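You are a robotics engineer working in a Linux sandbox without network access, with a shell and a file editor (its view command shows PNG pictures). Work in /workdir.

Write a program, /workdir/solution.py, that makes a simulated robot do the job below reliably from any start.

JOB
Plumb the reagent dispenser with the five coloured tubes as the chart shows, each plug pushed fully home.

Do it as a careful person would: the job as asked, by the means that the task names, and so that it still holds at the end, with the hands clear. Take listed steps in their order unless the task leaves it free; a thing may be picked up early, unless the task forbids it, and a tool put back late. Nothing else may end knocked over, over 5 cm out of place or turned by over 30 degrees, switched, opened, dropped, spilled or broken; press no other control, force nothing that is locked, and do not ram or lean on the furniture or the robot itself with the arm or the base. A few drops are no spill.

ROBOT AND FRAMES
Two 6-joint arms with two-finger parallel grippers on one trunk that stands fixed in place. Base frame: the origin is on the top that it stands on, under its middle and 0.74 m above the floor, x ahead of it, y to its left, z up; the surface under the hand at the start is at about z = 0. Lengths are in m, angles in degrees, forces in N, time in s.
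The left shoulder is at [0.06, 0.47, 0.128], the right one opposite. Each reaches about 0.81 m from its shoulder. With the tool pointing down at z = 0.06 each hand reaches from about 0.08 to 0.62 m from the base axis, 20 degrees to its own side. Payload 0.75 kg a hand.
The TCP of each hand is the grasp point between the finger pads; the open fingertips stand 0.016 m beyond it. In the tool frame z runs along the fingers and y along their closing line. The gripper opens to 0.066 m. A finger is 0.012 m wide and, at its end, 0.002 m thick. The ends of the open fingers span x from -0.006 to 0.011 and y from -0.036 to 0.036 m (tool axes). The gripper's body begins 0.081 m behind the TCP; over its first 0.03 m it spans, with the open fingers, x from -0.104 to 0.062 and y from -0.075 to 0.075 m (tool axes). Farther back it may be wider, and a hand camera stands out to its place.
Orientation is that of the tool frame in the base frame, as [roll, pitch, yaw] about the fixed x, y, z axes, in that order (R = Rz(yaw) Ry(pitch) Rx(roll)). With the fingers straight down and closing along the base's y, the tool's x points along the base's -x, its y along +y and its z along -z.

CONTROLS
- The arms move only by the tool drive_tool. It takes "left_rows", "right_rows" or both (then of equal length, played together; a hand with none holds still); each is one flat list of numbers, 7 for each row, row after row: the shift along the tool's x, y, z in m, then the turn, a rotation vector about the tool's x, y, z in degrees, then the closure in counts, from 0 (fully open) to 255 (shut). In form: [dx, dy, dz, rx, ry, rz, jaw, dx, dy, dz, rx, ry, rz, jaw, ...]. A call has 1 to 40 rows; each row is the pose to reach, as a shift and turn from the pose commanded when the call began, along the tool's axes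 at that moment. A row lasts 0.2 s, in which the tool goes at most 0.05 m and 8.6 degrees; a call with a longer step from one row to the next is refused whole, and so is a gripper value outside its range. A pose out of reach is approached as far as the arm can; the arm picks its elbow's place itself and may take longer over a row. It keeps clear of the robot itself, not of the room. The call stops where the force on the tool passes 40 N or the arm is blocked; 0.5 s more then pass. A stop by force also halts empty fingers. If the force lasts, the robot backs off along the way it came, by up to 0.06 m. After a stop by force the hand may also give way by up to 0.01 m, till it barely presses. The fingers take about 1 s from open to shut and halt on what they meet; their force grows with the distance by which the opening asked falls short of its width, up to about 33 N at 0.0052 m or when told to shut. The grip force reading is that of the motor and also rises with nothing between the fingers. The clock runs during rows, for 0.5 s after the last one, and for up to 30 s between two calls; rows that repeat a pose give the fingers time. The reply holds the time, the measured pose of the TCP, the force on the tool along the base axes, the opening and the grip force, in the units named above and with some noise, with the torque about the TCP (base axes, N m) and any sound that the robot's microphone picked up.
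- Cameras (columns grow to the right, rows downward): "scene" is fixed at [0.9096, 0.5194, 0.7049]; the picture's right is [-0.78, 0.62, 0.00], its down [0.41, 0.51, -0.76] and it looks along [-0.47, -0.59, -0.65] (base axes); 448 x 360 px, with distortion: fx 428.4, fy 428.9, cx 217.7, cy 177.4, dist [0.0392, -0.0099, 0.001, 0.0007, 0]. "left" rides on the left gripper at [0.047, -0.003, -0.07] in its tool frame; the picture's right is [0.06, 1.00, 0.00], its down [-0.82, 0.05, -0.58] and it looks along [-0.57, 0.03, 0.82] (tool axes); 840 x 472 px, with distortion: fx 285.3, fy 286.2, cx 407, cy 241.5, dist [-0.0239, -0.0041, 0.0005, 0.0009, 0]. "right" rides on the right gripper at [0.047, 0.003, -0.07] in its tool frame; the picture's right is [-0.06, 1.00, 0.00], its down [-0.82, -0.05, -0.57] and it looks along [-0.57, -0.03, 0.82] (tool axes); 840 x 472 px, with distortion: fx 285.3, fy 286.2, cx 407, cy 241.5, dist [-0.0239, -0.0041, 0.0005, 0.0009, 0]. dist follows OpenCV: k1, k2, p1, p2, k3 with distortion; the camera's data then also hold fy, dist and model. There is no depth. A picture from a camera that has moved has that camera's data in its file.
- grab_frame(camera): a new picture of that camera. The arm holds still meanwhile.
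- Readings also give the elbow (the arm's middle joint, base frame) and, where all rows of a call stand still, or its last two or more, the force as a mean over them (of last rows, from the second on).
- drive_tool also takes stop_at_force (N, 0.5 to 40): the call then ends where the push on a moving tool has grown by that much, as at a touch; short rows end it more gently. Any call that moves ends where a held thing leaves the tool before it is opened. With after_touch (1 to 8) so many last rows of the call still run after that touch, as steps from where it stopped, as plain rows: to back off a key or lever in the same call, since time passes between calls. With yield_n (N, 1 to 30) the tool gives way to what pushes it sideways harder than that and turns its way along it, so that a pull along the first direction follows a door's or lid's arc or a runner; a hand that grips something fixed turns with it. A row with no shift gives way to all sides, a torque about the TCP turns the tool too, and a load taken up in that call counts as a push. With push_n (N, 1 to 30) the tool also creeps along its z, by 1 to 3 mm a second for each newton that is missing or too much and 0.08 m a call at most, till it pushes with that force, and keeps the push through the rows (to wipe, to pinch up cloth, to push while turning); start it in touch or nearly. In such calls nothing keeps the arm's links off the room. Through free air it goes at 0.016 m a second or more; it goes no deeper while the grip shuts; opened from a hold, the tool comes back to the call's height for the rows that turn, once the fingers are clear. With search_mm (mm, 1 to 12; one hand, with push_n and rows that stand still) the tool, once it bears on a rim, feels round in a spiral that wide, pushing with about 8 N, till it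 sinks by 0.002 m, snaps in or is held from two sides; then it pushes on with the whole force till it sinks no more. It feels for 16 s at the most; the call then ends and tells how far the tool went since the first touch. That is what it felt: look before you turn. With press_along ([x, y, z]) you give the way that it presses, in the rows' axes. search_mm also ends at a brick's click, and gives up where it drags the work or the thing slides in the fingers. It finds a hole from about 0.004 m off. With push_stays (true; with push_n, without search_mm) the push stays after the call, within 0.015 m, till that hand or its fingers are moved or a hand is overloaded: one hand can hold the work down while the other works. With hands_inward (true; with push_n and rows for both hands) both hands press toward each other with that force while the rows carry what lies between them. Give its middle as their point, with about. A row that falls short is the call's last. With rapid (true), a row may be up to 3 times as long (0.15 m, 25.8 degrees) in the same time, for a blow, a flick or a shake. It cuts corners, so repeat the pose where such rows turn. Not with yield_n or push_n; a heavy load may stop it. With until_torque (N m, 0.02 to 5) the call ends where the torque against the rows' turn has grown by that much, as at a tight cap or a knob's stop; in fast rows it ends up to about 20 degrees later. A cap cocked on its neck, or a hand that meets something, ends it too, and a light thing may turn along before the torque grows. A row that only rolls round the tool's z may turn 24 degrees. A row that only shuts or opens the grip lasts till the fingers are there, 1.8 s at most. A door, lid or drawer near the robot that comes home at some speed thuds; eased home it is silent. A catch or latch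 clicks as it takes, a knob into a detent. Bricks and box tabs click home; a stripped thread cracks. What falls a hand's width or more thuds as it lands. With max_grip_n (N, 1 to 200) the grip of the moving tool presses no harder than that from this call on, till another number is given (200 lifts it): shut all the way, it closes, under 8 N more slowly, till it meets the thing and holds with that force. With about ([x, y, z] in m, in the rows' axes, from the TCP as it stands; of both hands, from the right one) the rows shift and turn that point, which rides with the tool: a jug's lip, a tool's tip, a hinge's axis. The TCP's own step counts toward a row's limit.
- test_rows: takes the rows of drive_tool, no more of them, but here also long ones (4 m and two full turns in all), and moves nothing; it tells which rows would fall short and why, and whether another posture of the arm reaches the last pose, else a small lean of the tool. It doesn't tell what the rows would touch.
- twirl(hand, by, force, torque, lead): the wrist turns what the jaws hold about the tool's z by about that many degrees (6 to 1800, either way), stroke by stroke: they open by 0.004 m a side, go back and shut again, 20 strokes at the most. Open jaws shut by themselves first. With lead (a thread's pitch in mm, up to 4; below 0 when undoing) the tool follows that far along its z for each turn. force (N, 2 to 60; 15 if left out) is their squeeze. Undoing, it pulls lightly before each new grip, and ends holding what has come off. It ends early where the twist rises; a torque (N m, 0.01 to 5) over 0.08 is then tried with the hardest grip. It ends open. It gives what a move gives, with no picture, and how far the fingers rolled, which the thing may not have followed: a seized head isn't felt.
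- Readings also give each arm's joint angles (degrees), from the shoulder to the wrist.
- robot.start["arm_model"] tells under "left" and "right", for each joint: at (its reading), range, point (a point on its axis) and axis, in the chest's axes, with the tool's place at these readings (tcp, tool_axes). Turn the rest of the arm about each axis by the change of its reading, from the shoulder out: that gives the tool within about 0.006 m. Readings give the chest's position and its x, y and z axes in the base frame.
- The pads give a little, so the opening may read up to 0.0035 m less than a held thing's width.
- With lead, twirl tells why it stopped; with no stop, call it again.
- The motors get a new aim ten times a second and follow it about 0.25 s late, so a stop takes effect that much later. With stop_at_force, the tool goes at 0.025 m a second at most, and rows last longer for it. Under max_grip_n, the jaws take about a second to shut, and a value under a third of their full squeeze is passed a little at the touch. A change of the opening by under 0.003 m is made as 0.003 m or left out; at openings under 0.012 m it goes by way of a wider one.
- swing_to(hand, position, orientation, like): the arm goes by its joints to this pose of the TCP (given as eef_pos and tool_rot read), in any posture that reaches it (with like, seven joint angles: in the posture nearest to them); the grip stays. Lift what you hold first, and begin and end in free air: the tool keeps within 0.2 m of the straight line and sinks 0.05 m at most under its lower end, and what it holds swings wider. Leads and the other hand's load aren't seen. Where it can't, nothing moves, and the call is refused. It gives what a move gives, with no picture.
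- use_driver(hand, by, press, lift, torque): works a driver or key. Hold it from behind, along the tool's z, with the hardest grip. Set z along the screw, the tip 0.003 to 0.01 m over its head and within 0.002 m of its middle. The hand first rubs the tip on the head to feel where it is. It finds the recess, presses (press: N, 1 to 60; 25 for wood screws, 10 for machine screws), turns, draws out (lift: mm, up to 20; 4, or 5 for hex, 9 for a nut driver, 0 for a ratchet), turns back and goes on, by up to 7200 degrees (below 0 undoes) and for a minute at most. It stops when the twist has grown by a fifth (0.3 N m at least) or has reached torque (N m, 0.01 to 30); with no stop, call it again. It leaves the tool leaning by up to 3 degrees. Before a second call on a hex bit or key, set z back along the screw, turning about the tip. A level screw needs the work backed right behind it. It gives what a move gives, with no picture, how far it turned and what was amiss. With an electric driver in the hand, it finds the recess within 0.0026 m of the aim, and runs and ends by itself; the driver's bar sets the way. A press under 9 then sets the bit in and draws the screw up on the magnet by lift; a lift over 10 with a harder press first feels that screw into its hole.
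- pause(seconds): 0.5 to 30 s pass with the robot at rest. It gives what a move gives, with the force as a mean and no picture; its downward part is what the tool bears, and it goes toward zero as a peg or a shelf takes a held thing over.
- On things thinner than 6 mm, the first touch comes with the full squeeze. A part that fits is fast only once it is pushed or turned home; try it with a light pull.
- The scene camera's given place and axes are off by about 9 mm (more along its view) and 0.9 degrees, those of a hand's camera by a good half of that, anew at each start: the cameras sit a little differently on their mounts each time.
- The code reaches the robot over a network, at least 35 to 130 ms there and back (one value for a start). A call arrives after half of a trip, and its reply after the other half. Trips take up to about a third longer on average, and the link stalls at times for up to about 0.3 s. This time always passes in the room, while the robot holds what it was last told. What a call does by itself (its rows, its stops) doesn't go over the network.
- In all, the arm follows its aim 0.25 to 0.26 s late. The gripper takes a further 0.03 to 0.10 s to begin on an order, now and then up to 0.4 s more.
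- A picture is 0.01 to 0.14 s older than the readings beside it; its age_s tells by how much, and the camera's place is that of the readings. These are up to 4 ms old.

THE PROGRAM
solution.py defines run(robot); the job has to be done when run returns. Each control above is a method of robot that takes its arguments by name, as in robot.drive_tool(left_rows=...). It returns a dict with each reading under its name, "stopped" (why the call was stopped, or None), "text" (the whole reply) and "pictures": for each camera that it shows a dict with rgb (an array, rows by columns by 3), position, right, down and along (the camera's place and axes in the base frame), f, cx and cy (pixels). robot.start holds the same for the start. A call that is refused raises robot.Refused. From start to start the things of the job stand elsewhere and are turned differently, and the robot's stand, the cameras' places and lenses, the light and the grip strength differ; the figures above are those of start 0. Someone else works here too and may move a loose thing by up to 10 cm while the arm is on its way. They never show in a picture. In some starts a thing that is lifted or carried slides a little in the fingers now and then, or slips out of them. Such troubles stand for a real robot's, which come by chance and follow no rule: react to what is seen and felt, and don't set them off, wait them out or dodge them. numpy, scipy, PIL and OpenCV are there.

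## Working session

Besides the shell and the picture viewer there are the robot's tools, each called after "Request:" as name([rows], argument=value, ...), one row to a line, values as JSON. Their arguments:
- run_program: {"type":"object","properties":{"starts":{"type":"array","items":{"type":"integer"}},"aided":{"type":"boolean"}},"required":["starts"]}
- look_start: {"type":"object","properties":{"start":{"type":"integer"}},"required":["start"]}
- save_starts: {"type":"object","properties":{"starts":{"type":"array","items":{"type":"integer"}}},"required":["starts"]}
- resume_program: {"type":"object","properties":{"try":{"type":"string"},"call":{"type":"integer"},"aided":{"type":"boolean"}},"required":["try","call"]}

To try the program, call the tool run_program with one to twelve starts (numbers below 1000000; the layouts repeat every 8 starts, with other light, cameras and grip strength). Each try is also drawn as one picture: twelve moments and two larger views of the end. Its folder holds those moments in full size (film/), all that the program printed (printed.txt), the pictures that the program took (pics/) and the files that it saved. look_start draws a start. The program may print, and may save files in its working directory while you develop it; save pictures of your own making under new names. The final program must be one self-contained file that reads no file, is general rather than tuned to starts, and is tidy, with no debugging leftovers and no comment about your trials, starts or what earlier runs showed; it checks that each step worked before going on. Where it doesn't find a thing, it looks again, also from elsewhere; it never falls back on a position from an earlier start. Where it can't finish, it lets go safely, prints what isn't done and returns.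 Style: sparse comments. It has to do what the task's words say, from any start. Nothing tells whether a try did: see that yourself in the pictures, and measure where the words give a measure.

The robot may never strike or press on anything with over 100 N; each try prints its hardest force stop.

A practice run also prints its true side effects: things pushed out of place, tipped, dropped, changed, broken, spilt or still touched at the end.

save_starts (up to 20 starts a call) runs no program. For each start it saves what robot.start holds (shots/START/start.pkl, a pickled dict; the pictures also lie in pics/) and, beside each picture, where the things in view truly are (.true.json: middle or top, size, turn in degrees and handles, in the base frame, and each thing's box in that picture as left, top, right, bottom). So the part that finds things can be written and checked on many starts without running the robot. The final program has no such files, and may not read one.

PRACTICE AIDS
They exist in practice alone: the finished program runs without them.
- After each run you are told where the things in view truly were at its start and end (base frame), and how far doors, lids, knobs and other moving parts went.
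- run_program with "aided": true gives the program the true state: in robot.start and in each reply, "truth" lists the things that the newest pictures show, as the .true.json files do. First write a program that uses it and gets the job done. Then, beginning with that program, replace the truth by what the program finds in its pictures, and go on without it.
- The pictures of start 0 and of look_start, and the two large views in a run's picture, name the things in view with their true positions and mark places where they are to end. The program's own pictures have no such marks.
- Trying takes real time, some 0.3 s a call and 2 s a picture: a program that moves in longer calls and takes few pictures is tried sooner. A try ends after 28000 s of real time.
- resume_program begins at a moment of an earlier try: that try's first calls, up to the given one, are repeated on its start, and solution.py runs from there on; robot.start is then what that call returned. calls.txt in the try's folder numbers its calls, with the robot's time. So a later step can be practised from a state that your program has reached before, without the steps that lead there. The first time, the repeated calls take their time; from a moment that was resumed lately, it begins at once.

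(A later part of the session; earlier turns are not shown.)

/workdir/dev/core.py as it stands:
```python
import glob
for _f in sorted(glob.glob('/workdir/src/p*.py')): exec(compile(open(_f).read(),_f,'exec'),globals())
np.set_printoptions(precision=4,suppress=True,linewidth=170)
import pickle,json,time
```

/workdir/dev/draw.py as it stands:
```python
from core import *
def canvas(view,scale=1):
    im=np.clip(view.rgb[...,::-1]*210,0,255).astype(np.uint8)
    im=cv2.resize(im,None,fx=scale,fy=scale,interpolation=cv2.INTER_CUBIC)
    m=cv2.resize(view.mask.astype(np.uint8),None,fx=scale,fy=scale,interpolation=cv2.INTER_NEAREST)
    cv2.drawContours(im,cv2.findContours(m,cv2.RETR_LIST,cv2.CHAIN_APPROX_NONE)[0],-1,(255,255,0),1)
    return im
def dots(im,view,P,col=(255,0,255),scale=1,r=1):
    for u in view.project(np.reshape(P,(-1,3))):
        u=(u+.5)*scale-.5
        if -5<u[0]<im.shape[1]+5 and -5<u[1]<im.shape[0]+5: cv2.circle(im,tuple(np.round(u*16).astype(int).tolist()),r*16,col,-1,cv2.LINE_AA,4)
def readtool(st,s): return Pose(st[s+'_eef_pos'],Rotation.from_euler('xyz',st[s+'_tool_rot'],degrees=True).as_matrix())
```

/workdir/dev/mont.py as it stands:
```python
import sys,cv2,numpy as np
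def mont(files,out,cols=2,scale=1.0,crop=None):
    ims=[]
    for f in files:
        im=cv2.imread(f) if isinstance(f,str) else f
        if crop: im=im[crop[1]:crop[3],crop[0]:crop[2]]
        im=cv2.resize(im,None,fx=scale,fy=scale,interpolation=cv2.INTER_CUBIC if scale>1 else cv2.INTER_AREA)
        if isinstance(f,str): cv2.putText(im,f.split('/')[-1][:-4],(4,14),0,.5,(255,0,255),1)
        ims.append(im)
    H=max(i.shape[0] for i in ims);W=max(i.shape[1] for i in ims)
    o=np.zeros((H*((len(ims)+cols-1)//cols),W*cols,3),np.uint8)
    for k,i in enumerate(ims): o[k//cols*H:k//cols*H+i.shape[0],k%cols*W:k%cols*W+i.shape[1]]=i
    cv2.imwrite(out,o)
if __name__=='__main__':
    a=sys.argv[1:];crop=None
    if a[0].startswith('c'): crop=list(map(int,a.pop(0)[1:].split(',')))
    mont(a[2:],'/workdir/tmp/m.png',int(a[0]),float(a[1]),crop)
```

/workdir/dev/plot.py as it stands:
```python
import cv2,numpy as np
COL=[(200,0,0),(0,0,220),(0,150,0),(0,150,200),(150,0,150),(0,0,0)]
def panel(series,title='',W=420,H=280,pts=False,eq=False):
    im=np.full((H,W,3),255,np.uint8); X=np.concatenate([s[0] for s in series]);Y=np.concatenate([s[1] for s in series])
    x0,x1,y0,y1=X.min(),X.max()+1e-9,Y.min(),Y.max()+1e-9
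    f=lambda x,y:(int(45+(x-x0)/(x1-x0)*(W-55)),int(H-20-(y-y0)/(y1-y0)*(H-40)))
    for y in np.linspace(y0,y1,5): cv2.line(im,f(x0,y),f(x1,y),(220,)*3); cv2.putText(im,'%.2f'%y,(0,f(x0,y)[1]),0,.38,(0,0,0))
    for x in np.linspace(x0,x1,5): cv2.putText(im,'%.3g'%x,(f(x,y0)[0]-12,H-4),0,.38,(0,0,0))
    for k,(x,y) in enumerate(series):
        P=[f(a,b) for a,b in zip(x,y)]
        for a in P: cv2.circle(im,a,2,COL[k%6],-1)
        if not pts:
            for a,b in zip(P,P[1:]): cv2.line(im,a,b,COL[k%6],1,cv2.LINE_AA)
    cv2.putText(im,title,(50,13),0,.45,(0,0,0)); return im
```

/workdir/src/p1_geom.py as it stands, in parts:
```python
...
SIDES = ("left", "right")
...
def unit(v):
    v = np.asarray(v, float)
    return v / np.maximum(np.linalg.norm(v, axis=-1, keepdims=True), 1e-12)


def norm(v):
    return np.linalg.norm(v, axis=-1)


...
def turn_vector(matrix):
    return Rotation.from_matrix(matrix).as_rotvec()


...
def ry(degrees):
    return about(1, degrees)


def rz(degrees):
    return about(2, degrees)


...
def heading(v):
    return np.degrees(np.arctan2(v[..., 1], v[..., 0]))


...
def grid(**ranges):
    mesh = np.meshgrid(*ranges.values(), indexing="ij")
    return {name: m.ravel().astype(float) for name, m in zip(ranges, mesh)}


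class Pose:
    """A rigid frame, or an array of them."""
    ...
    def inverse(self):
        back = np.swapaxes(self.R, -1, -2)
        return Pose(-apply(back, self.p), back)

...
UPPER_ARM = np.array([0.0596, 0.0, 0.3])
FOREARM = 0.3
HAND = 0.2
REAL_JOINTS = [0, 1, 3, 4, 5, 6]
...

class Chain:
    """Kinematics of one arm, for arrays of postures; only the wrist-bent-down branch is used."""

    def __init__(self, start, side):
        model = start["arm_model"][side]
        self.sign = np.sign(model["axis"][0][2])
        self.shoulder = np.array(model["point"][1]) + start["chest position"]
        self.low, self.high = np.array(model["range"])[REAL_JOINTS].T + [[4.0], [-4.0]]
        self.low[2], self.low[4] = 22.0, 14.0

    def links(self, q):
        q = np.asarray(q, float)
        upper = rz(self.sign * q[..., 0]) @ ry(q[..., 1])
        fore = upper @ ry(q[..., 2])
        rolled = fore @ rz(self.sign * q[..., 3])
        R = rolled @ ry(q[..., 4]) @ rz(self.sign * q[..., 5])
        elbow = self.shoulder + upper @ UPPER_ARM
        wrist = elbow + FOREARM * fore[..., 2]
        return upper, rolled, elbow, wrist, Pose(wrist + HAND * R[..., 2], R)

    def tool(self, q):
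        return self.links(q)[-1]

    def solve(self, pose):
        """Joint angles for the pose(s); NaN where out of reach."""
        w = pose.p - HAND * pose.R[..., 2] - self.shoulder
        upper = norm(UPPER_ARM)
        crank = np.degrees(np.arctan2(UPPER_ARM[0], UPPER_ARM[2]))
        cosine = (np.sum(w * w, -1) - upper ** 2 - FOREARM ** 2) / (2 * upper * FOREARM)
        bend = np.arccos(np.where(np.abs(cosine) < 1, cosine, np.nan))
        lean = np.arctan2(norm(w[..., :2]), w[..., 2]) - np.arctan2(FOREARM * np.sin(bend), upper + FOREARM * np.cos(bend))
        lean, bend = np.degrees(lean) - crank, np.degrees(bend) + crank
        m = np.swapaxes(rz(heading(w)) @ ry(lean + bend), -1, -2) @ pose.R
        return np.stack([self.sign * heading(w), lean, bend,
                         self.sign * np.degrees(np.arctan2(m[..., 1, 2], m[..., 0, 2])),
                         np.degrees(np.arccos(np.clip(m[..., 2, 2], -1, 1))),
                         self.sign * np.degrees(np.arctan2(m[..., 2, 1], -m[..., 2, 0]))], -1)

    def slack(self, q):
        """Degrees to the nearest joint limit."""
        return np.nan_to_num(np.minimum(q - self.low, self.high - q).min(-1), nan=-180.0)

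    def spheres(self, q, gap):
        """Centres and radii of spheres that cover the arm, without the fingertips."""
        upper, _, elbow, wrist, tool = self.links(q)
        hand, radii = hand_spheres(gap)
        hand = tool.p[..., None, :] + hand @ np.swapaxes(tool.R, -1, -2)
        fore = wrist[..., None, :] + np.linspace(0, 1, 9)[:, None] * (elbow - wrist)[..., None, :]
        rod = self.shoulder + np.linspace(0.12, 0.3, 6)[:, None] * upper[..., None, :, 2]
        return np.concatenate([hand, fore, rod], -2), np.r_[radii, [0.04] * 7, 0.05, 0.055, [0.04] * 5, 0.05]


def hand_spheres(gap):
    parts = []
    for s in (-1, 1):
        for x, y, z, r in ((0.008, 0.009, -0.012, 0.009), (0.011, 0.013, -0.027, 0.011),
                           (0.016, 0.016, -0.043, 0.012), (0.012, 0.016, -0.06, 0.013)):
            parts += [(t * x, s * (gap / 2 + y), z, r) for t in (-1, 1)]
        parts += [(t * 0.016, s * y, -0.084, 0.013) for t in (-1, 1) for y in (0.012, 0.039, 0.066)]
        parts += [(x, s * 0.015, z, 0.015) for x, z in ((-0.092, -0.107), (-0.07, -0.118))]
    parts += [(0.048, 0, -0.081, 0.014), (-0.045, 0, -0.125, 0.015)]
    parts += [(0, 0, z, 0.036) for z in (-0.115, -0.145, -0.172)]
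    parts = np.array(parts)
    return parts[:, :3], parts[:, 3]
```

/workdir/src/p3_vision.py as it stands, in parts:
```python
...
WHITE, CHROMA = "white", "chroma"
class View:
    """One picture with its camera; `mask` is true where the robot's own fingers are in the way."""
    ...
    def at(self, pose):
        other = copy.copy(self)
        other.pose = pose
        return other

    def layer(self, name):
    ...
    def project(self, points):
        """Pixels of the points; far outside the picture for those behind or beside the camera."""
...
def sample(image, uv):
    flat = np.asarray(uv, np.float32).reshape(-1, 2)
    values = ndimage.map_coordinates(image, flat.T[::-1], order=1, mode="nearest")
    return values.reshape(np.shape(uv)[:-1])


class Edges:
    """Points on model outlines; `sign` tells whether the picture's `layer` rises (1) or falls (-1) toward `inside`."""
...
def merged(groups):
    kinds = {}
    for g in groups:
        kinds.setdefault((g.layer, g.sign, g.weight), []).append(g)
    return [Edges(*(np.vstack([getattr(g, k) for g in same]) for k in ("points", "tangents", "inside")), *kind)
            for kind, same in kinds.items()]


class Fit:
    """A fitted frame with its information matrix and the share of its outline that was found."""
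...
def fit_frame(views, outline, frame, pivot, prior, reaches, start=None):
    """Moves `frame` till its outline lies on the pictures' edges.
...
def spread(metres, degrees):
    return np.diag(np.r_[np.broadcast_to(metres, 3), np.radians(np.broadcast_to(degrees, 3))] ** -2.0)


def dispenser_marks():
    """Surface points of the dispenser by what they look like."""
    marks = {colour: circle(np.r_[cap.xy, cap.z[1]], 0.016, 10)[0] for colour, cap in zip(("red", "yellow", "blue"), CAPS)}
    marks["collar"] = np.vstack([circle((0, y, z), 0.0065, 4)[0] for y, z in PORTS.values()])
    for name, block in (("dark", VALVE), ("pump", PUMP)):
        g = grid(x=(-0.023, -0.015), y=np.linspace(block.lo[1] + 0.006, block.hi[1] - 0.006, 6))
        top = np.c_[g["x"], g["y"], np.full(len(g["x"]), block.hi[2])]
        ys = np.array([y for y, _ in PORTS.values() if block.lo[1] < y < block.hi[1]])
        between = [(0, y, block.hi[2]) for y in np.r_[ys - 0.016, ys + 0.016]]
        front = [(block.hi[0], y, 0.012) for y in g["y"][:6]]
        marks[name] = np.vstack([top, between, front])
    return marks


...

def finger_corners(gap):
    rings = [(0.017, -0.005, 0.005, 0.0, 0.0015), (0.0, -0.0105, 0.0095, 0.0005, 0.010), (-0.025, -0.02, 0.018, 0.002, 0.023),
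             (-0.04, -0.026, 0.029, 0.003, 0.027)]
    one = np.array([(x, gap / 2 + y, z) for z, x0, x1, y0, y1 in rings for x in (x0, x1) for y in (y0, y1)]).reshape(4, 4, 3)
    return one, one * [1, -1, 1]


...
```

Request:
run_program(starts=[1], aided=true)

```text
start 1: the program ran to its end; ended at 343 s after 189 calls; force stops 0; side effects: none; picture: runs/008_start1/film.png
truly, at the start (base frame, m): red tube middle [0.206, -0.223, 0.004]; red plug middle [0.25, -0.11, 0.007], turned -16.0 degrees; red plug middle [0.219, -0.098, 0.007], turned -13.0 degrees; yellow tube middle [0.262, 0.153, 0.003]; yellow plug middle [0.252, 0.033, 0.007], turned -48.0 degrees; yellow plug middle [0.219, 0.048, 0.007], turned -128.0 degrees; blue tube middle [0.327, 0.291, 0.003]; blue plug middle [0.333, 0.202, 0.007], turned -93.0 degrees; blue plug middle [0.298, 0.207, 0.007], turned -144.0 degrees; green tube middle [0.268, 0.034, 0.003]; green plug middle [0.243, -0.032, 0.007], turned -37.0 degrees; green plug middle [0.207, -0.025, 0.007], turned -123.0 degrees; orange tube middle [0.279, -0.289, 0.003]; orange plug middle [0.322, -0.211, 0.007], turned -96.0 degrees; orange plug middle [0.296, -0.204, 0.007], turned -120.0 degrees; rinse bottle middle [0.125, -0.107, 0.064], turned 90.0 degrees
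truly, at the end (base frame, m): red tube middle [0.206, -0.223, 0.004]; red plug middle [0.25, -0.11, 0.007], turned -16.0 degrees; red plug middle [0.219, -0.098, 0.007], turned -13.0 degrees; yellow tube middle [0.262, 0.153, 0.003]; yellow plug middle [0.252, 0.033, 0.007], turned -48.0 degrees; yellow plug middle [0.219, 0.048, 0.007], turned -128.0 degrees; blue tube middle [0.327, 0.291, 0.003]; blue plug middle [0.333, 0.202, 0.007], turned -93.0 degrees; blue plug middle [0.298, 0.207, 0.007], turned -144.0 degrees; green tube middle [0.268, 0.034, 0.003]; green plug middle [0.243, -0.032, 0.007], turned -37.0 degrees; green plug middle [0.207, -0.025, 0.007], turned -123.0 degrees; orange tube middle [0.279, -0.289, 0.003]; orange plug middle [0.322, -0.211, 0.007], turned -96.0 degrees; orange plug middle [0.296, -0.204, 0.007], turned -120.0 degrees; buffer bottle middle [0.125, -0.243, 0.064], turned 90.0 degrees
, [0.0, 0.0, 1.0]], 'truth': [{'name': 'red tube', 'centre': [0.206, -0.223, 0.004], 'corners': [[0.172, -0.31, 0.01], [0.195, -0.318, 0.006], [0.245, -0.128, 0.007], [0.216, -0.117, 0.007]], 'top_z': 0.011}, {'name': 'red plug', 'centre': [0.25, -0.11, 0.007], 'size': [0.014, 0.016, 0.04], 'yaw': -16.0, 'tilt': 90, 'foot_top_z': [0.0, 0.014]}, {'name': 'red plug', 'centre': [0.219, -0.098, 0.007], 'size': [0.014, 0.016, 0.04], 'yaw': -13.0, 'tilt': 90, 'foot_top_z': [0.0, 0.014]}, {'name': 'yellow tube', 'centre': [0.262, 0.153, 0.003], 'corners': [[0.227, 0.065, 0.007], [0.26, 0.05, 0.007], [0.287, 0.236, 0.002], [0.26, 0.242, 0.002]], 'top_z': 0.007}, {'name': 'yellow plug', 'centre': [0.252, 0.033, 0.007], 'size': [0.014, 0.016, 0.04], 'yaw': -48.0, 'tilt': 90, 'foot_top_z': [0.0, 0.014]}, {'name': 'yellow plug', 'centre': [0.219, 0.048, 0.007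], 'size': [0.014, 0.016, 0.04], 'yaw': -128.0, 'tilt': 90, 'foot_top_z': [0.0, 0.014]}, {'name': 'blue tube', 'centre': [0.327, 0.291, 0.003], 'corners': [[0.3, 0.226, 0.007], [0.336, 0.221, 0.007], [0.35, 0.34, 0.002], [0.32, 0.344, 0.002]], 'top_z': 0.007}, {'name': 'blue plug', 'centre': [0.333, 0.202, 0.007], 'size': [0.014, 0.016, 0.04], 'yaw': -93.0, 'tilt': 90, 'foot_top_z': [0.0, 0.014]}, {'name': 'blue plug', 'centre': [0.298, 0.207, 0.007], 'size': [0.014, 0.016, 0.04], 'yaw': -144.0, 'tilt': 90, 'foot_top_z': [0.0, 0.014]}, {'name': 'green tube', 'centre': [0.268, 0.034, 0.003], 'corners': [[0.211, -0.007, 0.007], [0.246, -0.014, 0.007], [0.312, 0.064, 0.002], [0.297, 0.079, 0.002]], 'top_z': 0.007}, {'name': 'green plug', 'centre': [0.243, -0.032, 0.007], 'size': [0.014, 0.016, 0.04], 'yaw': -37.0, 'tilt': 90, 'foot_top_z': [0.0, 0.014]}, {'name': 'green plug', 'centre': [0.207, -0.025, 0.007], 'size': [0.014, 0.016, 0.04], 'yaw': -123.0, 'tilt': 90, 'foot_top_z': [0.0, 0.014]}, {'name': 'orange tube', 'centre': [0.279, -0.289, 0.003], 'corners': [[0.252, -0.341, 0.002], [0.277, -0.343, 0.002], [0.316, -0.229, 0.007], [0.288, -0.221, 0.007]], 'top_z': 0.007}, {'name': 'orange plug', 'centre': [0.322, -0.211, 0.007], 'size': [0.014, 0.016, 0.04], 'yaw': -96.0, 'tilt': 90, 'foot_top_z': [0.0, 0.014]}, {'name': 'orange plug', 'centre': [0.296, -0.204, 0.007], 'size': [0.014, 0.016, 0.04], 'yaw': -120.0, 'tilt': 90, 'foot_top_z': [0.0, 0.014]}, {'name': 'buffer bottle', 'centre': [0.125, -0.243, 0.064], 'size': [0.056, 0.056, 0.111], 'yaw': 90.0, 'tilt': 0, 'foot_top_z': [0.008, 0.119]}], 'pictures': {}}
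```

```bash
cd /workdir/dev; tail -c 5500 ../runs/008_start1/printed.txt | head -c 1900; python3 - <<'EOF'
from draw import *
import plot,mont
L=pickle.load(open('../runs/008_start1/fr.pkl','rb')); ims=[]
for s in SIDES:
  for j in range(6):
    ser=[]
    for n in (2,5,10):
        X=[];Y=[]
        for a,b in zip(L,L[1:]):
            if b['n']==n: X.append(b['cmd'][s][j]-a['q'][s][j]); Y.append(b['q'][s][j]-b['cmd'][s][j])
        ser.append((np.array(X),np.array(Y)))
    ims.append(plot.panel(ser,f'{s} j{j}: err vs (cmd-prev)',pts=True))
mont.mont(ims,'../tmp/m.png',3,1)
print([(s,(e['q'][s]-e['cmd'][s]).round(2)) for e in L if e['kind']=='swing' for s in SIDES])
EOF
```

```text
time: 343.5
left_eef_pos: [0.2996, 0.2517, 0.1108]
left_tool_rot: [-179.8, 8.7, 160.3]
left_wrist_force: [-1.9, 1.4, 0.6]
left_mean force: [-1.75, 1.47, -0.01]
left_moment: [0.09, 0.0, -0.04]
left_width: 0.066
left_finger_force: 0.0
left_joint angles: [44.5, -6.8, 0.0, 121.5, -4.1, 57.5, 26.7]
left_elbow: [0.0772, 0.4539, 0.4331]
right_eef_pos: [0.2939, -0.2531, 0.1136]
right_tool_rot: [-178.8, 8.1, -158.8]
right_wrist_force: [-1.3, -1.3, 1.4]
right_mean force: [-1.19, -1.64, 0.44]
right_moment: [-0.06, -0.01, -0.04]
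right_width: 0.066
right_finger_force: 0.0
right_joint angles: [45.6, -7.4, 0.0, 121.4, -5.1, 59.3, 26.8]
right_elbow: [0.074, -0.4549, 0.4329]
chest position: [-0.0, 0.0, 0.1281]
chest axes: [[1.0, 0.0, 0.0], [0.0, 1.0, 0.0], [0.0, 0.0, 1.0]]
{'stopped': None, 'time': 343.5, 'left_eef_pos': [0.2996, 0.2517, 0.1108], 'left_tool_rot': [-179.8, 8.7, 160.3], 'left_wrist_force': [-1.9, 1.4, 0.6], 'left_mean force': [-1.75, 1.47, -0.01], 'left_moment': [0.09, 0.0, -0.04], 'left_width': 0.066, 'left_finger_force': 0.0, 'left_joint angles': [44.5, -6.8, 0.0, 121.5, -4.1, 57.5, 26.7], 'left_elbow': [0.0772, 0.4539, 0.4331], 'right_eef_pos': [0.2939, -0.2531, 0.1136], 'right_tool_rot': [-178.8, 8.1, -158.8], 'right_wrist_force': [-1.3, -1.3, 1.4], 'right_mean force': [-1.19, -1.64, 0.44], 'right_moment': [-0.06, -0.01, -0.04], 'right_width': 0.066, 'right_finger_force': 0.0, 'right_joint angles': [45.6, -7.4, 0.0, 121.4, -5.1, 59.3, 26.8], 'right_elbow': [0.074, -0.4549, 0.4329], 'chest position': [-0.0, 0.0, 0.1281], 'chest axes': [[1.0, 0.0, 0.0], [0.0, 1.0, 0.0], [0.0, 0.0, 1.0]], 'truth': [{'name': 'red tube', 'centre': [0.206, -0.223, 0.004], 'corners': [[0.172, -0.31, 0.01], [0.195, -0.318, 0.006], [0.245, -0.128, 0.007], [0.216, -0.117, 0.007]], 'top_z': 0.011}, {'name': 'red plug', 'centre': [0.25, -0.11, 0.007], 'size': [0.014, 0.016, 0.04], 'yaw': -16.0,[('left', array([ 0.21,  1.33,  0.05, -0.5 ,  0.23,  0.15])), ('right', array([ 0.32,  1.21,  0.15, -0.38, -0.02,  0.22])), ('left', array([-0.13,  0.54,  0.92,  0.24,  0.32, -0.  ])), ('right', array([-0.25,  0.55,  0.62,  1.65,  0.82, -1.96])), ('left', array([-0.12,  1.09,  0.16, -0.34, -0.21,  0.75])), ('right', array([-0.22,  0.95,  0.26, -0.22, -0.23,  0.58]))]
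```

View /workdir/tmp/m.png

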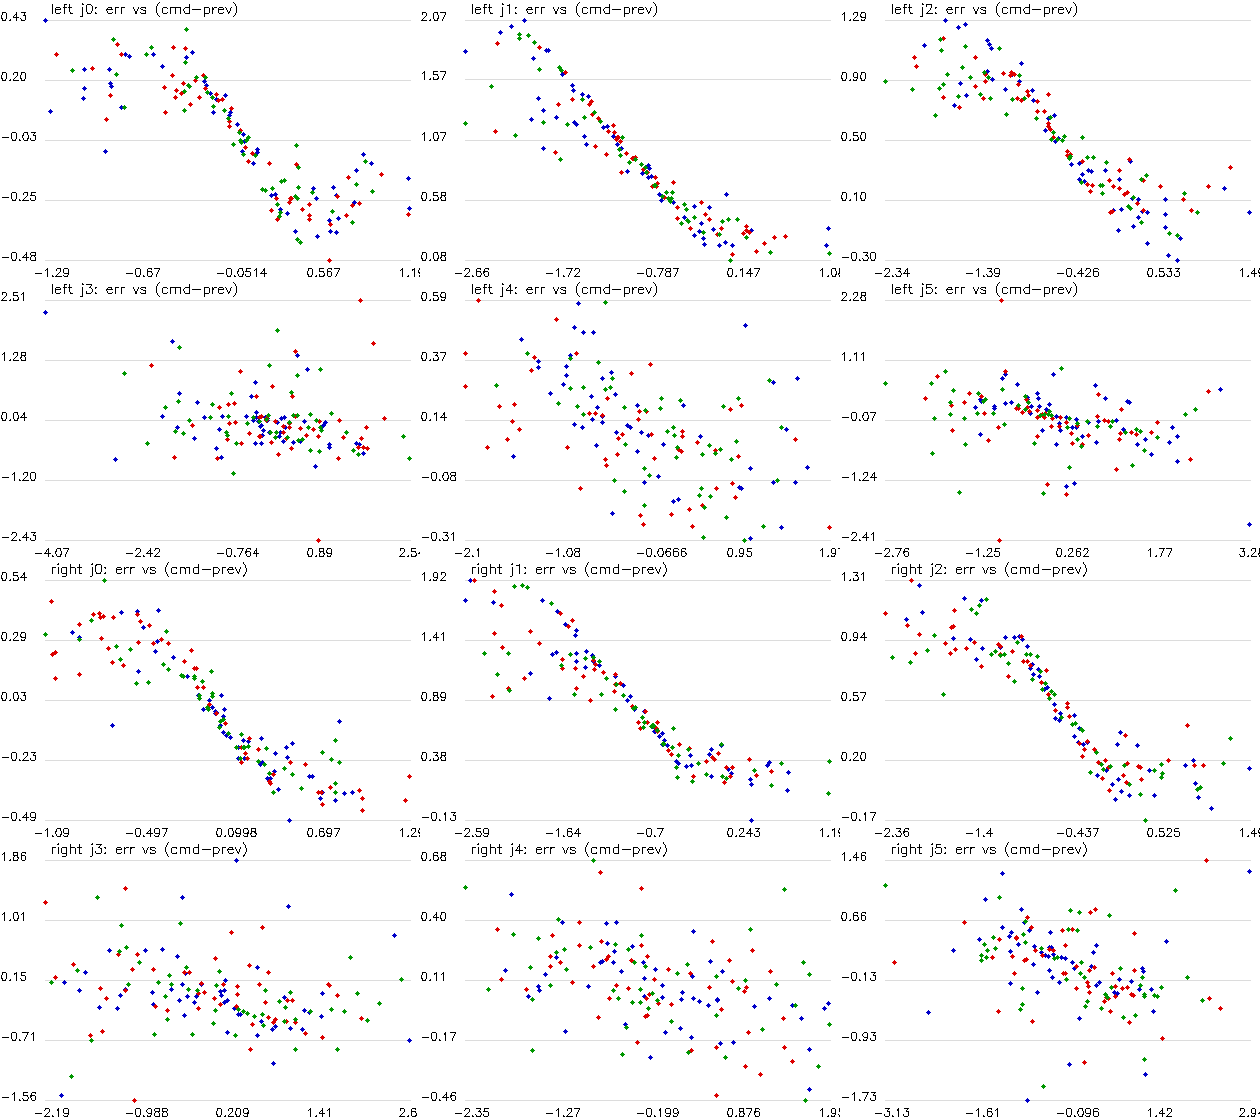

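```bash
cd /workdir/dev; python3 - <<'EOF'
from draw import *
import plot,mont
from scipy.optimize import least_squares
L=pickle.load(open('../runs/008_start1/fr.pkl','rb')); ims=[]
st=pickle.load(open('../shots/1/start.pkl','rb'))
seg=[i for i,e in enumerate(L) if e['kind']=='swing']+[len(L)]
for s in SIDES:
  ch=Chain(st,s)
  for a,b in zip(seg,seg[1:]):
    E=L[a:b]; I=[i for i in range(1,len(E)) if E[i]['kind']=='move']
    c=np.array([E[i]['cmd'][s] for i in I]); p=np.array([E[i-1]['q'][s] for i in I]); q=np.array([E[i]['q'][s] for i in I])
    def pred(x): 
        d=p-c-x[:6]; return c+x[:6]+x[12:]*np.clip(d/np.abs(x[6:12]),-1,1)
    r=least_squares(lambda x:(pred(x)-q).ravel(),np.r_[0,1,.5,0,0,0,[.3,.5,.4,.3,.3,.3]*2],loss='soft_l1',f_scale=.1)
    e=ch.tool(pred(r.x)).p-ch.tool(q).p
    print(s,'q',c.mean(0).round(0),'mid',r.x[:6].round(2),'half',r.x[12:].round(2),'res',(pred(r.x)-q).std(0).round(2),'tcp',(e.std(0)*1e3).round(2))
    d=np.array([ch.tool(E[i]['q'][s]).p-ch.tool(E[i-1]['q'][s]).p for i in range(1,len(E)) if E[i]['kind']=='pause']); print('   creep 2s',(np.abs(d).mean(0)*1e3).round(2))
    if s=='left':
      for j in (0,2,4):
        res=(q-pred(r.x))[:,j]; up=(c-p+r.x[:6])[:,j]>r.x[6+j]; dn=(c-p+r.x[:6])[:,j]<-r.x[6+j]
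        ims.append(plot.panel([(q[m,j],res[m]) for m in (up,dn,~up&~dn) if m.any()],f'j{j} res vs q',pts=True))
mont.mont(ims,'../tmp/m.png',3,1)
EOF
```

```text
left q [ 20.  -1. 113.  59.  54. -91.] mid [-0.02  0.8   0.54 -0.32  0.05 -0.02] half [0.24 0.55 0.42 0.16 0.37 0.3 ] res [0.07 0.08 0.13 0.19 0.16 0.2 ] tcp [0.65 0.4  0.7 ]
   creep 2s [0.24 0.1  0.47]
left q [ 40.  22.  99. -39.  12.  45.] mid [-0.03  1.2   0.51  0.1   0.17 -0.11] half [ 0.24  0.74  0.38 -0.14  0.15  0.12] res [0.06 0.07 0.13 0.98 0.17 0.87] tcp [0.61 0.64 0.82]
   creep 2s [0.26 0.23 0.35]
left q [ 45.  -8. 121.  -5.  58.  27.] mid [-0.    0.69  0.48  0.06  0.11  0.01] half [0.22 0.43 0.46 0.1  0.15 0.26] res [0.1  0.09 0.11 0.13 0.14 0.18] tcp [0.49 0.52 0.58]
   creep 2s [0.16 0.18 0.27]
right q [ 20.  -1. 113.  59.  54. -91.] mid [-0.01  0.77  0.56 -0.31 -0.01  0.02] half [0.34 0.5  0.47 0.22 0.18 0.29] res [0.07 0.09 0.1  0.18 0.17 0.19] tcp [0.56 0.44 0.6 ]
   creep 2s [0.23 0.11 0.32]
right q [ 40.  22.  99. -39.  12.  45.] mid [-0.02  1.13  0.56  0.16  0.14 -0.1 ] half [0.3  0.7  0.38 0.26 0.08 0.22] res [0.05 0.06 0.12 0.8  0.21 0.79] tcp [0.59 0.64 0.93]
   creep 2s [0.2  0.3  0.43]
right q [ 45.  -8. 121.  -5.  58.  27.] mid [0.02 0.65 0.48 0.03 0.09 0.01] half [0.27 0.4  0.41 0.17 0.08 0.32] res [0.11 0.11 0.09 0.16 0.13 0.21] tcp [0.53 0.47 0.66]
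   creep 2s [0.22 0.31 0.31]
```

View /workdir/tmp/m.png

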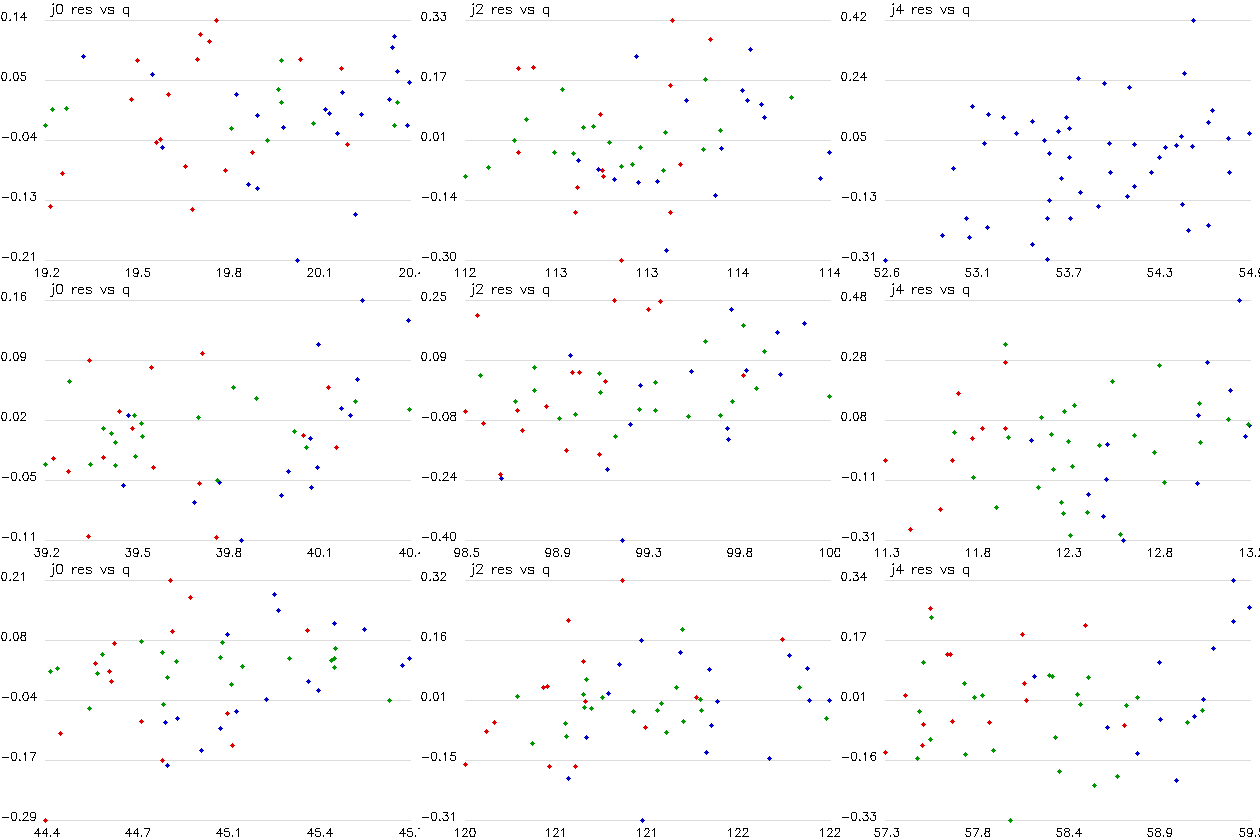

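```bash
cd /workdir; python3 - <<'EOF'
import re
s=open('src/p1_geom.py').read()
old=s[s.index('class Chain:'):s.index('def hand_spheres')]
new='''class Chain:
    """Kinematics of one arm, for arrays of postures; only the wrist-bent-down branch is used."""

    def __init__(self, start, side):
        model = start["arm_model"][side]
        self.sign = np.sign(model["axis"][0][2])
        self.shoulder = Pose(np.array(model["point"][1]) + start["chest position"])
        self.offsets = np.zeros(6)
        self.low, self.high = np.array(model["range"])[REAL_JOINTS].T + [[4.0], [-4.0]]
        self.low[2], self.low[4] = 22.0, 14.0

    def changed(self, shoulder, offsets):
        other = copy.copy(self)
        other.shoulder, other.offsets = shoulder, offsets
        return other

    def links(self, q):
        q = q + self.offsets
        upper = self.shoulder.R @ rz(self.sign * q[..., 0]) @ ry(q[..., 1])
        fore = upper @ ry(q[..., 2])
        R = fore @ rz(self.sign * q[..., 3]) @ ry(q[..., 4]) @ rz(self.sign * q[..., 5])
        elbow = self.shoulder.p + upper @ UPPER_ARM
        wrist = elbow + FOREARM * fore[..., 2]
        return upper, elbow, wrist, Pose(wrist + HAND * R[..., 2], R)

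    def tool(self, q):
        return self.links(q)[-1]

    def solve(self, pose):
        """Joint angles for the pose(s); NaN where out of reach."""
        pose = self.shoulder.inverse() @ pose
        w = pose.p - HAND * pose.R[..., 2]
        upper = norm(UPPER_ARM)
        crank = np.degrees(np.arctan2(UPPER_ARM[0], UPPER_ARM[2]))
        cosine = (np.sum(w * w, -1) - upper ** 2 - FOREARM ** 2) / (2 * upper * FOREARM)
        bend = np.arccos(np.where(np.abs(cosine) < 1, cosine, np.nan))
        lean = np.arctan2(norm(w[..., :2]), w[..., 2]) - np.arctan2(FOREARM * np.sin(bend), upper + FOREARM * np.cos(bend))
        lean, bend = np.degrees(lean) - crank, np.degrees(bend) + crank
        m = np.swapaxes(rz(heading(w)) @ ry(lean + bend), -1, -2) @ pose.R
        return np.stack([self.sign * heading(w), lean, bend,
                         self.sign * np.degrees(np.arctan2(m[..., 1, 2], m[..., 0, 2])),
                         np.degrees(np.arccos(np.clip(m[..., 2, 2], -1, 1))),
                         self.sign * np.degrees(np.arctan2(m[..., 2, 1], -m[..., 2, 0]))], -1) - self.offsets

    def slack(self, q):
        """Degrees to the nearest joint limit."""
        return np.nan_to_num(np.minimum(q - self.low, self.high - q).min(-1), nan=-180.0)

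    def spheres(self, q, gap):
        """Centres and radii of spheres that cover the arm, without the fingertips."""
        upper, elbow, wrist, tool = self.links(q)
        hand, radii = hand_spheres(gap)
        hand = tool.p[..., None, :] + hand @ np.swapaxes(tool.R, -1, -2)
        fore = wrist[..., None, :] + np.linspace(0, 1, 9)[:, None] * (elbow - wrist)[..., None, :]
        rod = self.shoulder.p + np.linspace(0.12, 0.3, 6)[:, None] * upper[..., None, :, 2]
        return np.concatenate([hand, fore, rod], -2), np.r_[radii, [0.04] * 7, 0.05, 0.055, [0.04] * 5, 0.05]

    def slop(self, q):
        """Where the joints come to rest beyond their aim: the sag, and the half width of the friction's dead band."""
        tool = self.tool(q)
        lever = norm((tool.p - 0.1 * tool.R[..., 2] - self.shoulder.p)[..., None, :2])
        sag = np.array([0, 0, 0.53, 0, 0.1, 0]) + lever * [0, 2.15, 0, 0, 0, 0]
        return sag, np.array([0.27, 0, 0.42, 0.17, 0.12, 0.28]) + lever * [0, 1.35, 0, 0, 0, 0]


'''
s=s.replace(old,new)
s=s.replace("parts += [(t * x, s * (gap / 2 + y), z, r) for t in (-1, 1)]","parts += [(0.0025 + t * x, s * (gap / 2 + y), z, r) for t in (-1, 1)]")
open('src/p1_geom.py','w').write(s)
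s=open('src/p3_vision.py').read()
s=s[:s.index('def finger_corners')]+'''def finger_outline(gap, sign, upper=1.0, lower=1.0):
    """A finger's silhouette for its hand's camera: upper edge, tip and lower edge, as three pairs of points."""
    top, bottom, outside = np.array([[0.00753, 0.00067, 0.0172], [-0.00271, 0.00067, 0.0172], [0.00753, 0.00208, 0.0172]])
    lines = [(outside + upper * np.array([0.00815, 0.01931, -0.0422]), outside), (top, bottom),
             (bottom, bottom + lower * np.array([-0.01517, 0.00416, -0.0422]))]
    return (np.array(lines) + [0, gap / 2, 0]) * [1, sign, 1]


def finger_edges(gap):
    groups = []
    for sign in (-1, 1):
        for a, b in finger_outline(gap, sign):
            points = np.linspace(a, b, int(norm(b - a) / 0.0015) + 4)[2:-2]
            groups.append(Edges(points, np.tile(unit(b - a), (len(points), 1)), (0, sign * (gap / 2 + 0.003), 0), WHITE, -1))
    return groups


def sight_fingers(views, gap):
    """The camera's pose in the tool's frame, from views that stand at its given one."""
    eye = views[0].pose
    edges = merged(finger_edges(gap))[0]
    inward = 0.0015 * unit(np.cross(edges.tangents, edges.points - eye.p))
    inward *= np.sign(np.sum(inward * (edges.inside - edges.points), 1))[:, None]
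    light = cv2.GaussianBlur(np.max([view.layer(WHITE) for view in views], 0).clip(0, 0.5), (0, 0), 2)
    g = grid(x=np.arange(-14, 15, 2), y=np.arange(-14, 15, 2), z=np.arange(-24, 25, 3))
    shifts = 0.001 * np.c_[g["x"], g["y"], g["z"]] @ eye.R.T
    outer, inner = (sample(light, views[0].project(edges.points + s * inward + shifts[:, None])) for s in (-1, 1))
    start = Pose(shifts[np.argmax(np.sum(outer - 1.5 * inner, 1))])
    fit = fit_frame(views, lambda _: finger_edges(gap), Pose(), eye.p, spread(0.008, 0.5), (8, 5, 3, 2, 2), start)
    return Fit(fit.frame.inverse() @ eye, fit.info / len(views), fit.found, fit.share)


def mask_fingers(view, mount, gap, margin):
    mask = np.zeros(view.mask.shape, np.uint8)
    for sign in (-1, 1):
        line = view.at(mount).project(finger_outline(gap, sign, 1.2, 2.0).reshape(-1, 3))
        far = line[0] + [sign * 1000, -100]
        cv2.fillPoly(mask, [np.round(np.vstack([far, line, [far[0], line[-1, 1]]])).astype(np.int32)], 1)
    view.mask = cv2.dilate(mask, cv2.getStructuringElement(cv2.MORPH_ELLIPSE, (2 * margin + 1,) * 2)) > 0
'''
s=s.replace('''for colour, cap in zip(("red", "yellow", "blue"), CAPS)}''','''for colour, cap in zip(("red", "yellow", "blue"), CAPS)}''')
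open('src/p3_vision.py','w').write(s)
EOF
cat > dev/t6.py <<'EOF'
from draw import *
import mont
ims=[]
for n in range(36):
    st=pickle.load(open(f'../shots/{n}/start.pkl','rb')); o=[]
    for s in SIDES:
        v=View(st['pictures'][s]); M=readtool(st,s).inverse()@v.pose; t=time.time()
        f=sight_fingers([v.at(M)],st[s+'_width']); d=M.inverse()@f.frame
        o.append(f"{(d.p*1e3).round(1)} {np.degrees(turn_vector(d.R)).round(1)} {f.share:.2f}")
        if n in (2,7,9): mask_fingers(v,f.frame,st[s+'_width'],2); ims.append(canvas(v))
    if n<10 or min(float(x[-4:]) for x in o)<.8: print(n,*o,round(time.time()-t,2))
mont.mont(ims,'../tmp/m.png',2,.7)
EOF
cd dev; python3 t6.py
```

```text
0 [ 3.3  2.6 -1.9] [-0.4  0.7  0.1] 0.98 [ 0.2 -4.5 -5.6] [-0.3 -0.   0.5] 0.92 0.17
1 [-0.8 -0.   9. ] [ 0.   0.3 -0.2] 0.99 [ 1.8  3.8 -6. ] [0.6 0.  0.3] 1.00 0.14
2 [ 3.5 -8.7 -1.7] [ 0.2  0.2 -0.1] 0.99 [ 1.5  1.3 10.4] [-0.2 -0.   0.2] 0.90 0.21
3 [2.9 3.4 6.8] [0.1 0.5 0. ] 0.81 [0.6 0.3 3.7] [ 0.3  0.1 -0.2] 0.86 0.14
4 [-1.   0.6 -1.1] [ 0.1 -0.7  0.5] 0.88 [ 3.8 -1.6 -5. ] [-0.2  0.   0.1] 0.84 0.14
5 [-2.2  5.3  7.6] [-0.  -0.3 -0. ] 0.98 [-0.1 -3.1 -9.7] [ 0.2 -0.1  0.2] 0.87 0.14
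6 [1.6 0.2 5.6] [0.  0.1 0.2] 1.00 [-0.3  2.4  6.1] [-0.2 -0.   0.3] 0.99 0.16
7 [-2.8 -0.9 -2.2] [ 0.1 -0.1  0.1] 1.00 [ 0.8  0.1 -3.3] [-0.  -0.3 -0.2] 1.00 0.15
8 [ -4.5   2.4 -11. ] [ 0.4  0.6 -0.2] 0.96 [-5.7  8.6  2.3] [-0.  -0.   0.5] 0.75 0.15
9 [ -1.3   1.  -16.2] [ 0.4  0.3 -0. ] 1.00 [-3.9 -1.8 12.4] [ 0.1 -0.1  0.5] 0.99 0.14
13 [1.9 2.3 7.6] [0.3 0.3 0.3] 0.96 [-0.2  5.5 -2. ] [-0.4 -0.4  0.1] 0.79 0.14
19 [-4.3  3.1 -0.6] [-0.2  0.   0.1] 0.91 [-5.1  6.4  0.2] [-0.1 -0.3  0.3] 0.75 0.14
28 [ -2.   -4.8 -12.2] [-0.2  0.2 -0. ] 0.97 [0.  3.8 9.4] [-0.4 -0.5  0.2] 0.78 0.14
29 [ 6.2 -0.8  2.7] [ 0.   0.5 -0.4] 0.94 [-1.   8.7  0.4] [0.1 0.3 0.3] 0.75 0.16
```

View /workdir/tmp/m.png

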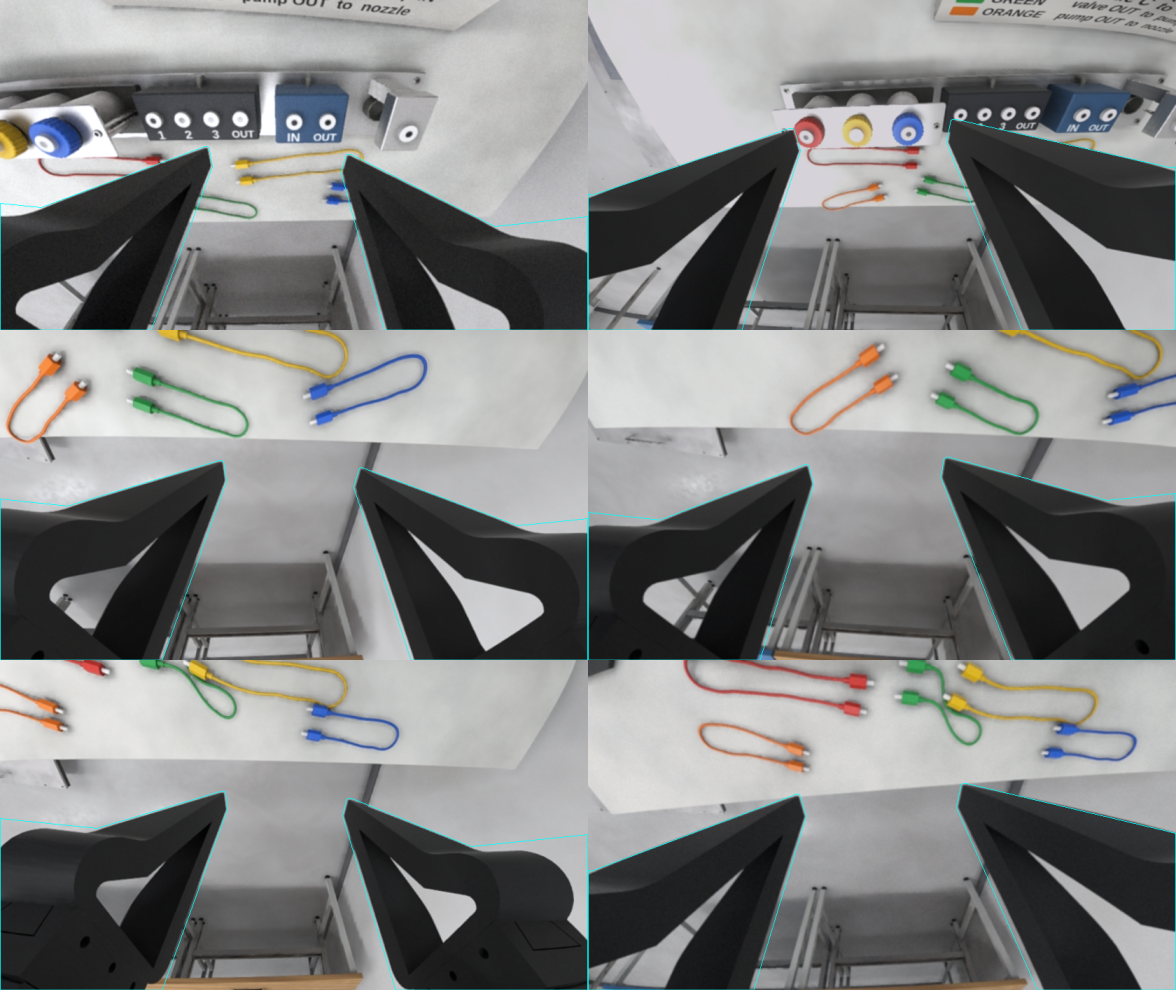

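```bash
cd /workdir/dev; python3 - <<'EOF'
from draw import *
B=pickle.load(open('ba2.pkl','rb'))
for cam in (('007_start7','right'),('007_start7','left')):
  for b in [b for b in B if b['cam']==cam][:12]:
    s=cam[1]; t=readtool(b['st'],s); c=Pose(*b['read']); M=t.inverse()@c
    print(b['i'],(M.p*1e3).round(1),np.degrees(turn_vector(M.R)).round(2),'world',((c.p-t.out([.0474,.0029*(1 if s=='right' else -1),-.07]))*1e3).round(1),b['st'][s+'_joint angles'])
EOF
```

```text
28 [ 46.9   1.5 -69.8] [-26.89 -28.45  90.31] world [ 0.1 -1.5 -0.4] [62.2, 38.0, 0.0, 48.9, 28.8, 101.1, 79.4]
30 [ 46.3   1.7 -70.2] [-26.78 -28.46  90.31] world [-0.3 -1.6 -0.4] [67.5, 15.6, 0.0, 88.6, 28.6, 59.4, 109.2]
31 [ 49.1   3.2 -69.7] [-26.9  -28.56  90.25] world [-0.2 -1.7 -0. ] [64.0, -7.0, 0.0, 93.1, 3.3, 102.5, -29.9]
32 [ 48.4   3.3 -69.8] [-26.94 -28.56  90.19] world [-0.1 -1.1 -0.3] [64.2, 32.1, 0.0, 52.9, 15.8, 95.4, -45.2]
34 [ 47.4   0.8 -69.6] [-26.94 -28.47  90.28] world [-0.3 -2.  -0.5] [91.4, -22.6, 0.0, 112.1, -8.8, 90.8, 101.4]
35 [ 46.8   1.3 -69.9] [-26.88 -28.38  90.21] world [ 0.1 -1.6 -0.3] [58.5, 27.2, 0.0, 58.8, 29.1, 106.6, 78.2]
36 [ 46.7   4.5 -69.8] [-26.86 -28.59  90.22] world [-0.2 -1.7 -0.3] [48.3, -0.1, 0.0, 98.3, 18.5, 90.2, -153.3]
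37 [ 48.3   2.7 -69.3] [-26.9  -28.53  90.3 ] world [ 0.2 -1.1 -0.3] [76.5, 26.0, 0.0, 65.2, -6.5, 111.7, -18.4]
39 [ 46.6   4.1 -68.9] [-26.8  -28.52  90.21] world [-0.3 -1.8 -0.4] [63.6, 32.2, 0.0, 66.1, 11.2, 115.4, -149.5]
40 [ 47.6   4.  -69.6] [-26.88 -28.62  90.15] world [-0.1 -1.1 -0.3] [40.7, 35.8, 0.0, 65.5, 27.3, 118.1, -137.4]
41 [ 46.3   1.7 -69.7] [-26.83 -28.43  90.26] world [ 0.1 -1.6 -0.4] [52.9, 3.5, 0.0, 94.8, 22.5, 99.2, 84.6]
42 [ 48.9   3.1 -70.2] [-26.89 -28.66  90.2 ] world [-0.  -1.5 -0.4] [29.4, -35.1, 0.0, 132.4, 25.7, 83.2, -70.0]
2 [ 47.3  -3.4 -70. ] [-28.15 -26.41  83.61] world [ 0.1 -0.5 -0. ] [59.9, 13.5, 0.0, 86.3, 18.1, 87.7, 61.2]
3 [ 47.1  -2.8 -70. ] [-28.02 -26.41  83.7 ] world [ 0.1 -0.3 -0. ] [72.9, 12.2, 0.0, 85.9, 2.3, 90.2, -31.7]
4 [ 46.8  -2.6 -70.2] [-28.03 -26.56  83.7 ] world [-0.2 -0.6  0.4] [40.5, 2.3, 0.0, 97.1, 23.1, 90.4, -100.5]
5 [ 47.5  -2.9 -70.1] [-28.06 -26.51  83.55] world [-0.1  0.1 -0. ] [61.6, -29.9, 0.0, 141.3, 32.9, 30.3, -40.6]
6 [ 47.1  -2.6 -70. ] [-28.01 -26.48  83.63] world [-0.2 -0.4  0. ] [49.7, 15.0, 0.0, 84.9, 15.1, 99.8, -108.2]
7 [ 47.4  -3.  -69.9] [-28.1  -26.53  83.59] world [-0.1 -0.  -0. ] [55.9, 29.4, 0.0, 72.6, 36.8, 81.4, -78.9]
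9 [ 47.1  -2.7 -69.7] [-28.05 -26.52  83.59] world [ 0.1 -0.3 -0.3] [68.2, -30.0, 0.0, 126.3, -2.7, 84.7, -53.1]
11 [ 47.4  -3.1 -70.2] [-28.08 -26.46  83.67] world [-0.1 -0.1  0.2] [66.5, 11.0, 0.0, 87.1, -0.2, 104.3, -20.7]
12 [ 47.5  -2.7 -70. ] [-28.05 -26.5   83.68] world [-0.  -0.2  0. ] [91.5, -12.8, 0.0, 124.2, -26.8, 62.8, -105.0]
13 [ 47.2  -2.8 -69.6] [-28.07 -26.61  83.64] world [-0.4 -0.2 -0.2] [46.6, 33.0, 0.0, 51.5, 28.8, 110.1, -123.1]
14 [ 47.4  -2.7 -69.8] [-28.06 -26.33  83.59] world [ 0.2 -0.2 -0.2] [70.2, 17.4, 0.0, 58.6, -1.7, 105.0, -66.6]
15 [ 47.3  -2.3 -69.9] [-28.2  -26.46  83.69] world [-0.5  0.2 -0.1] [54.0, 0.2, 0.0, 90.8, 31.4, 75.2, 124.5]
```

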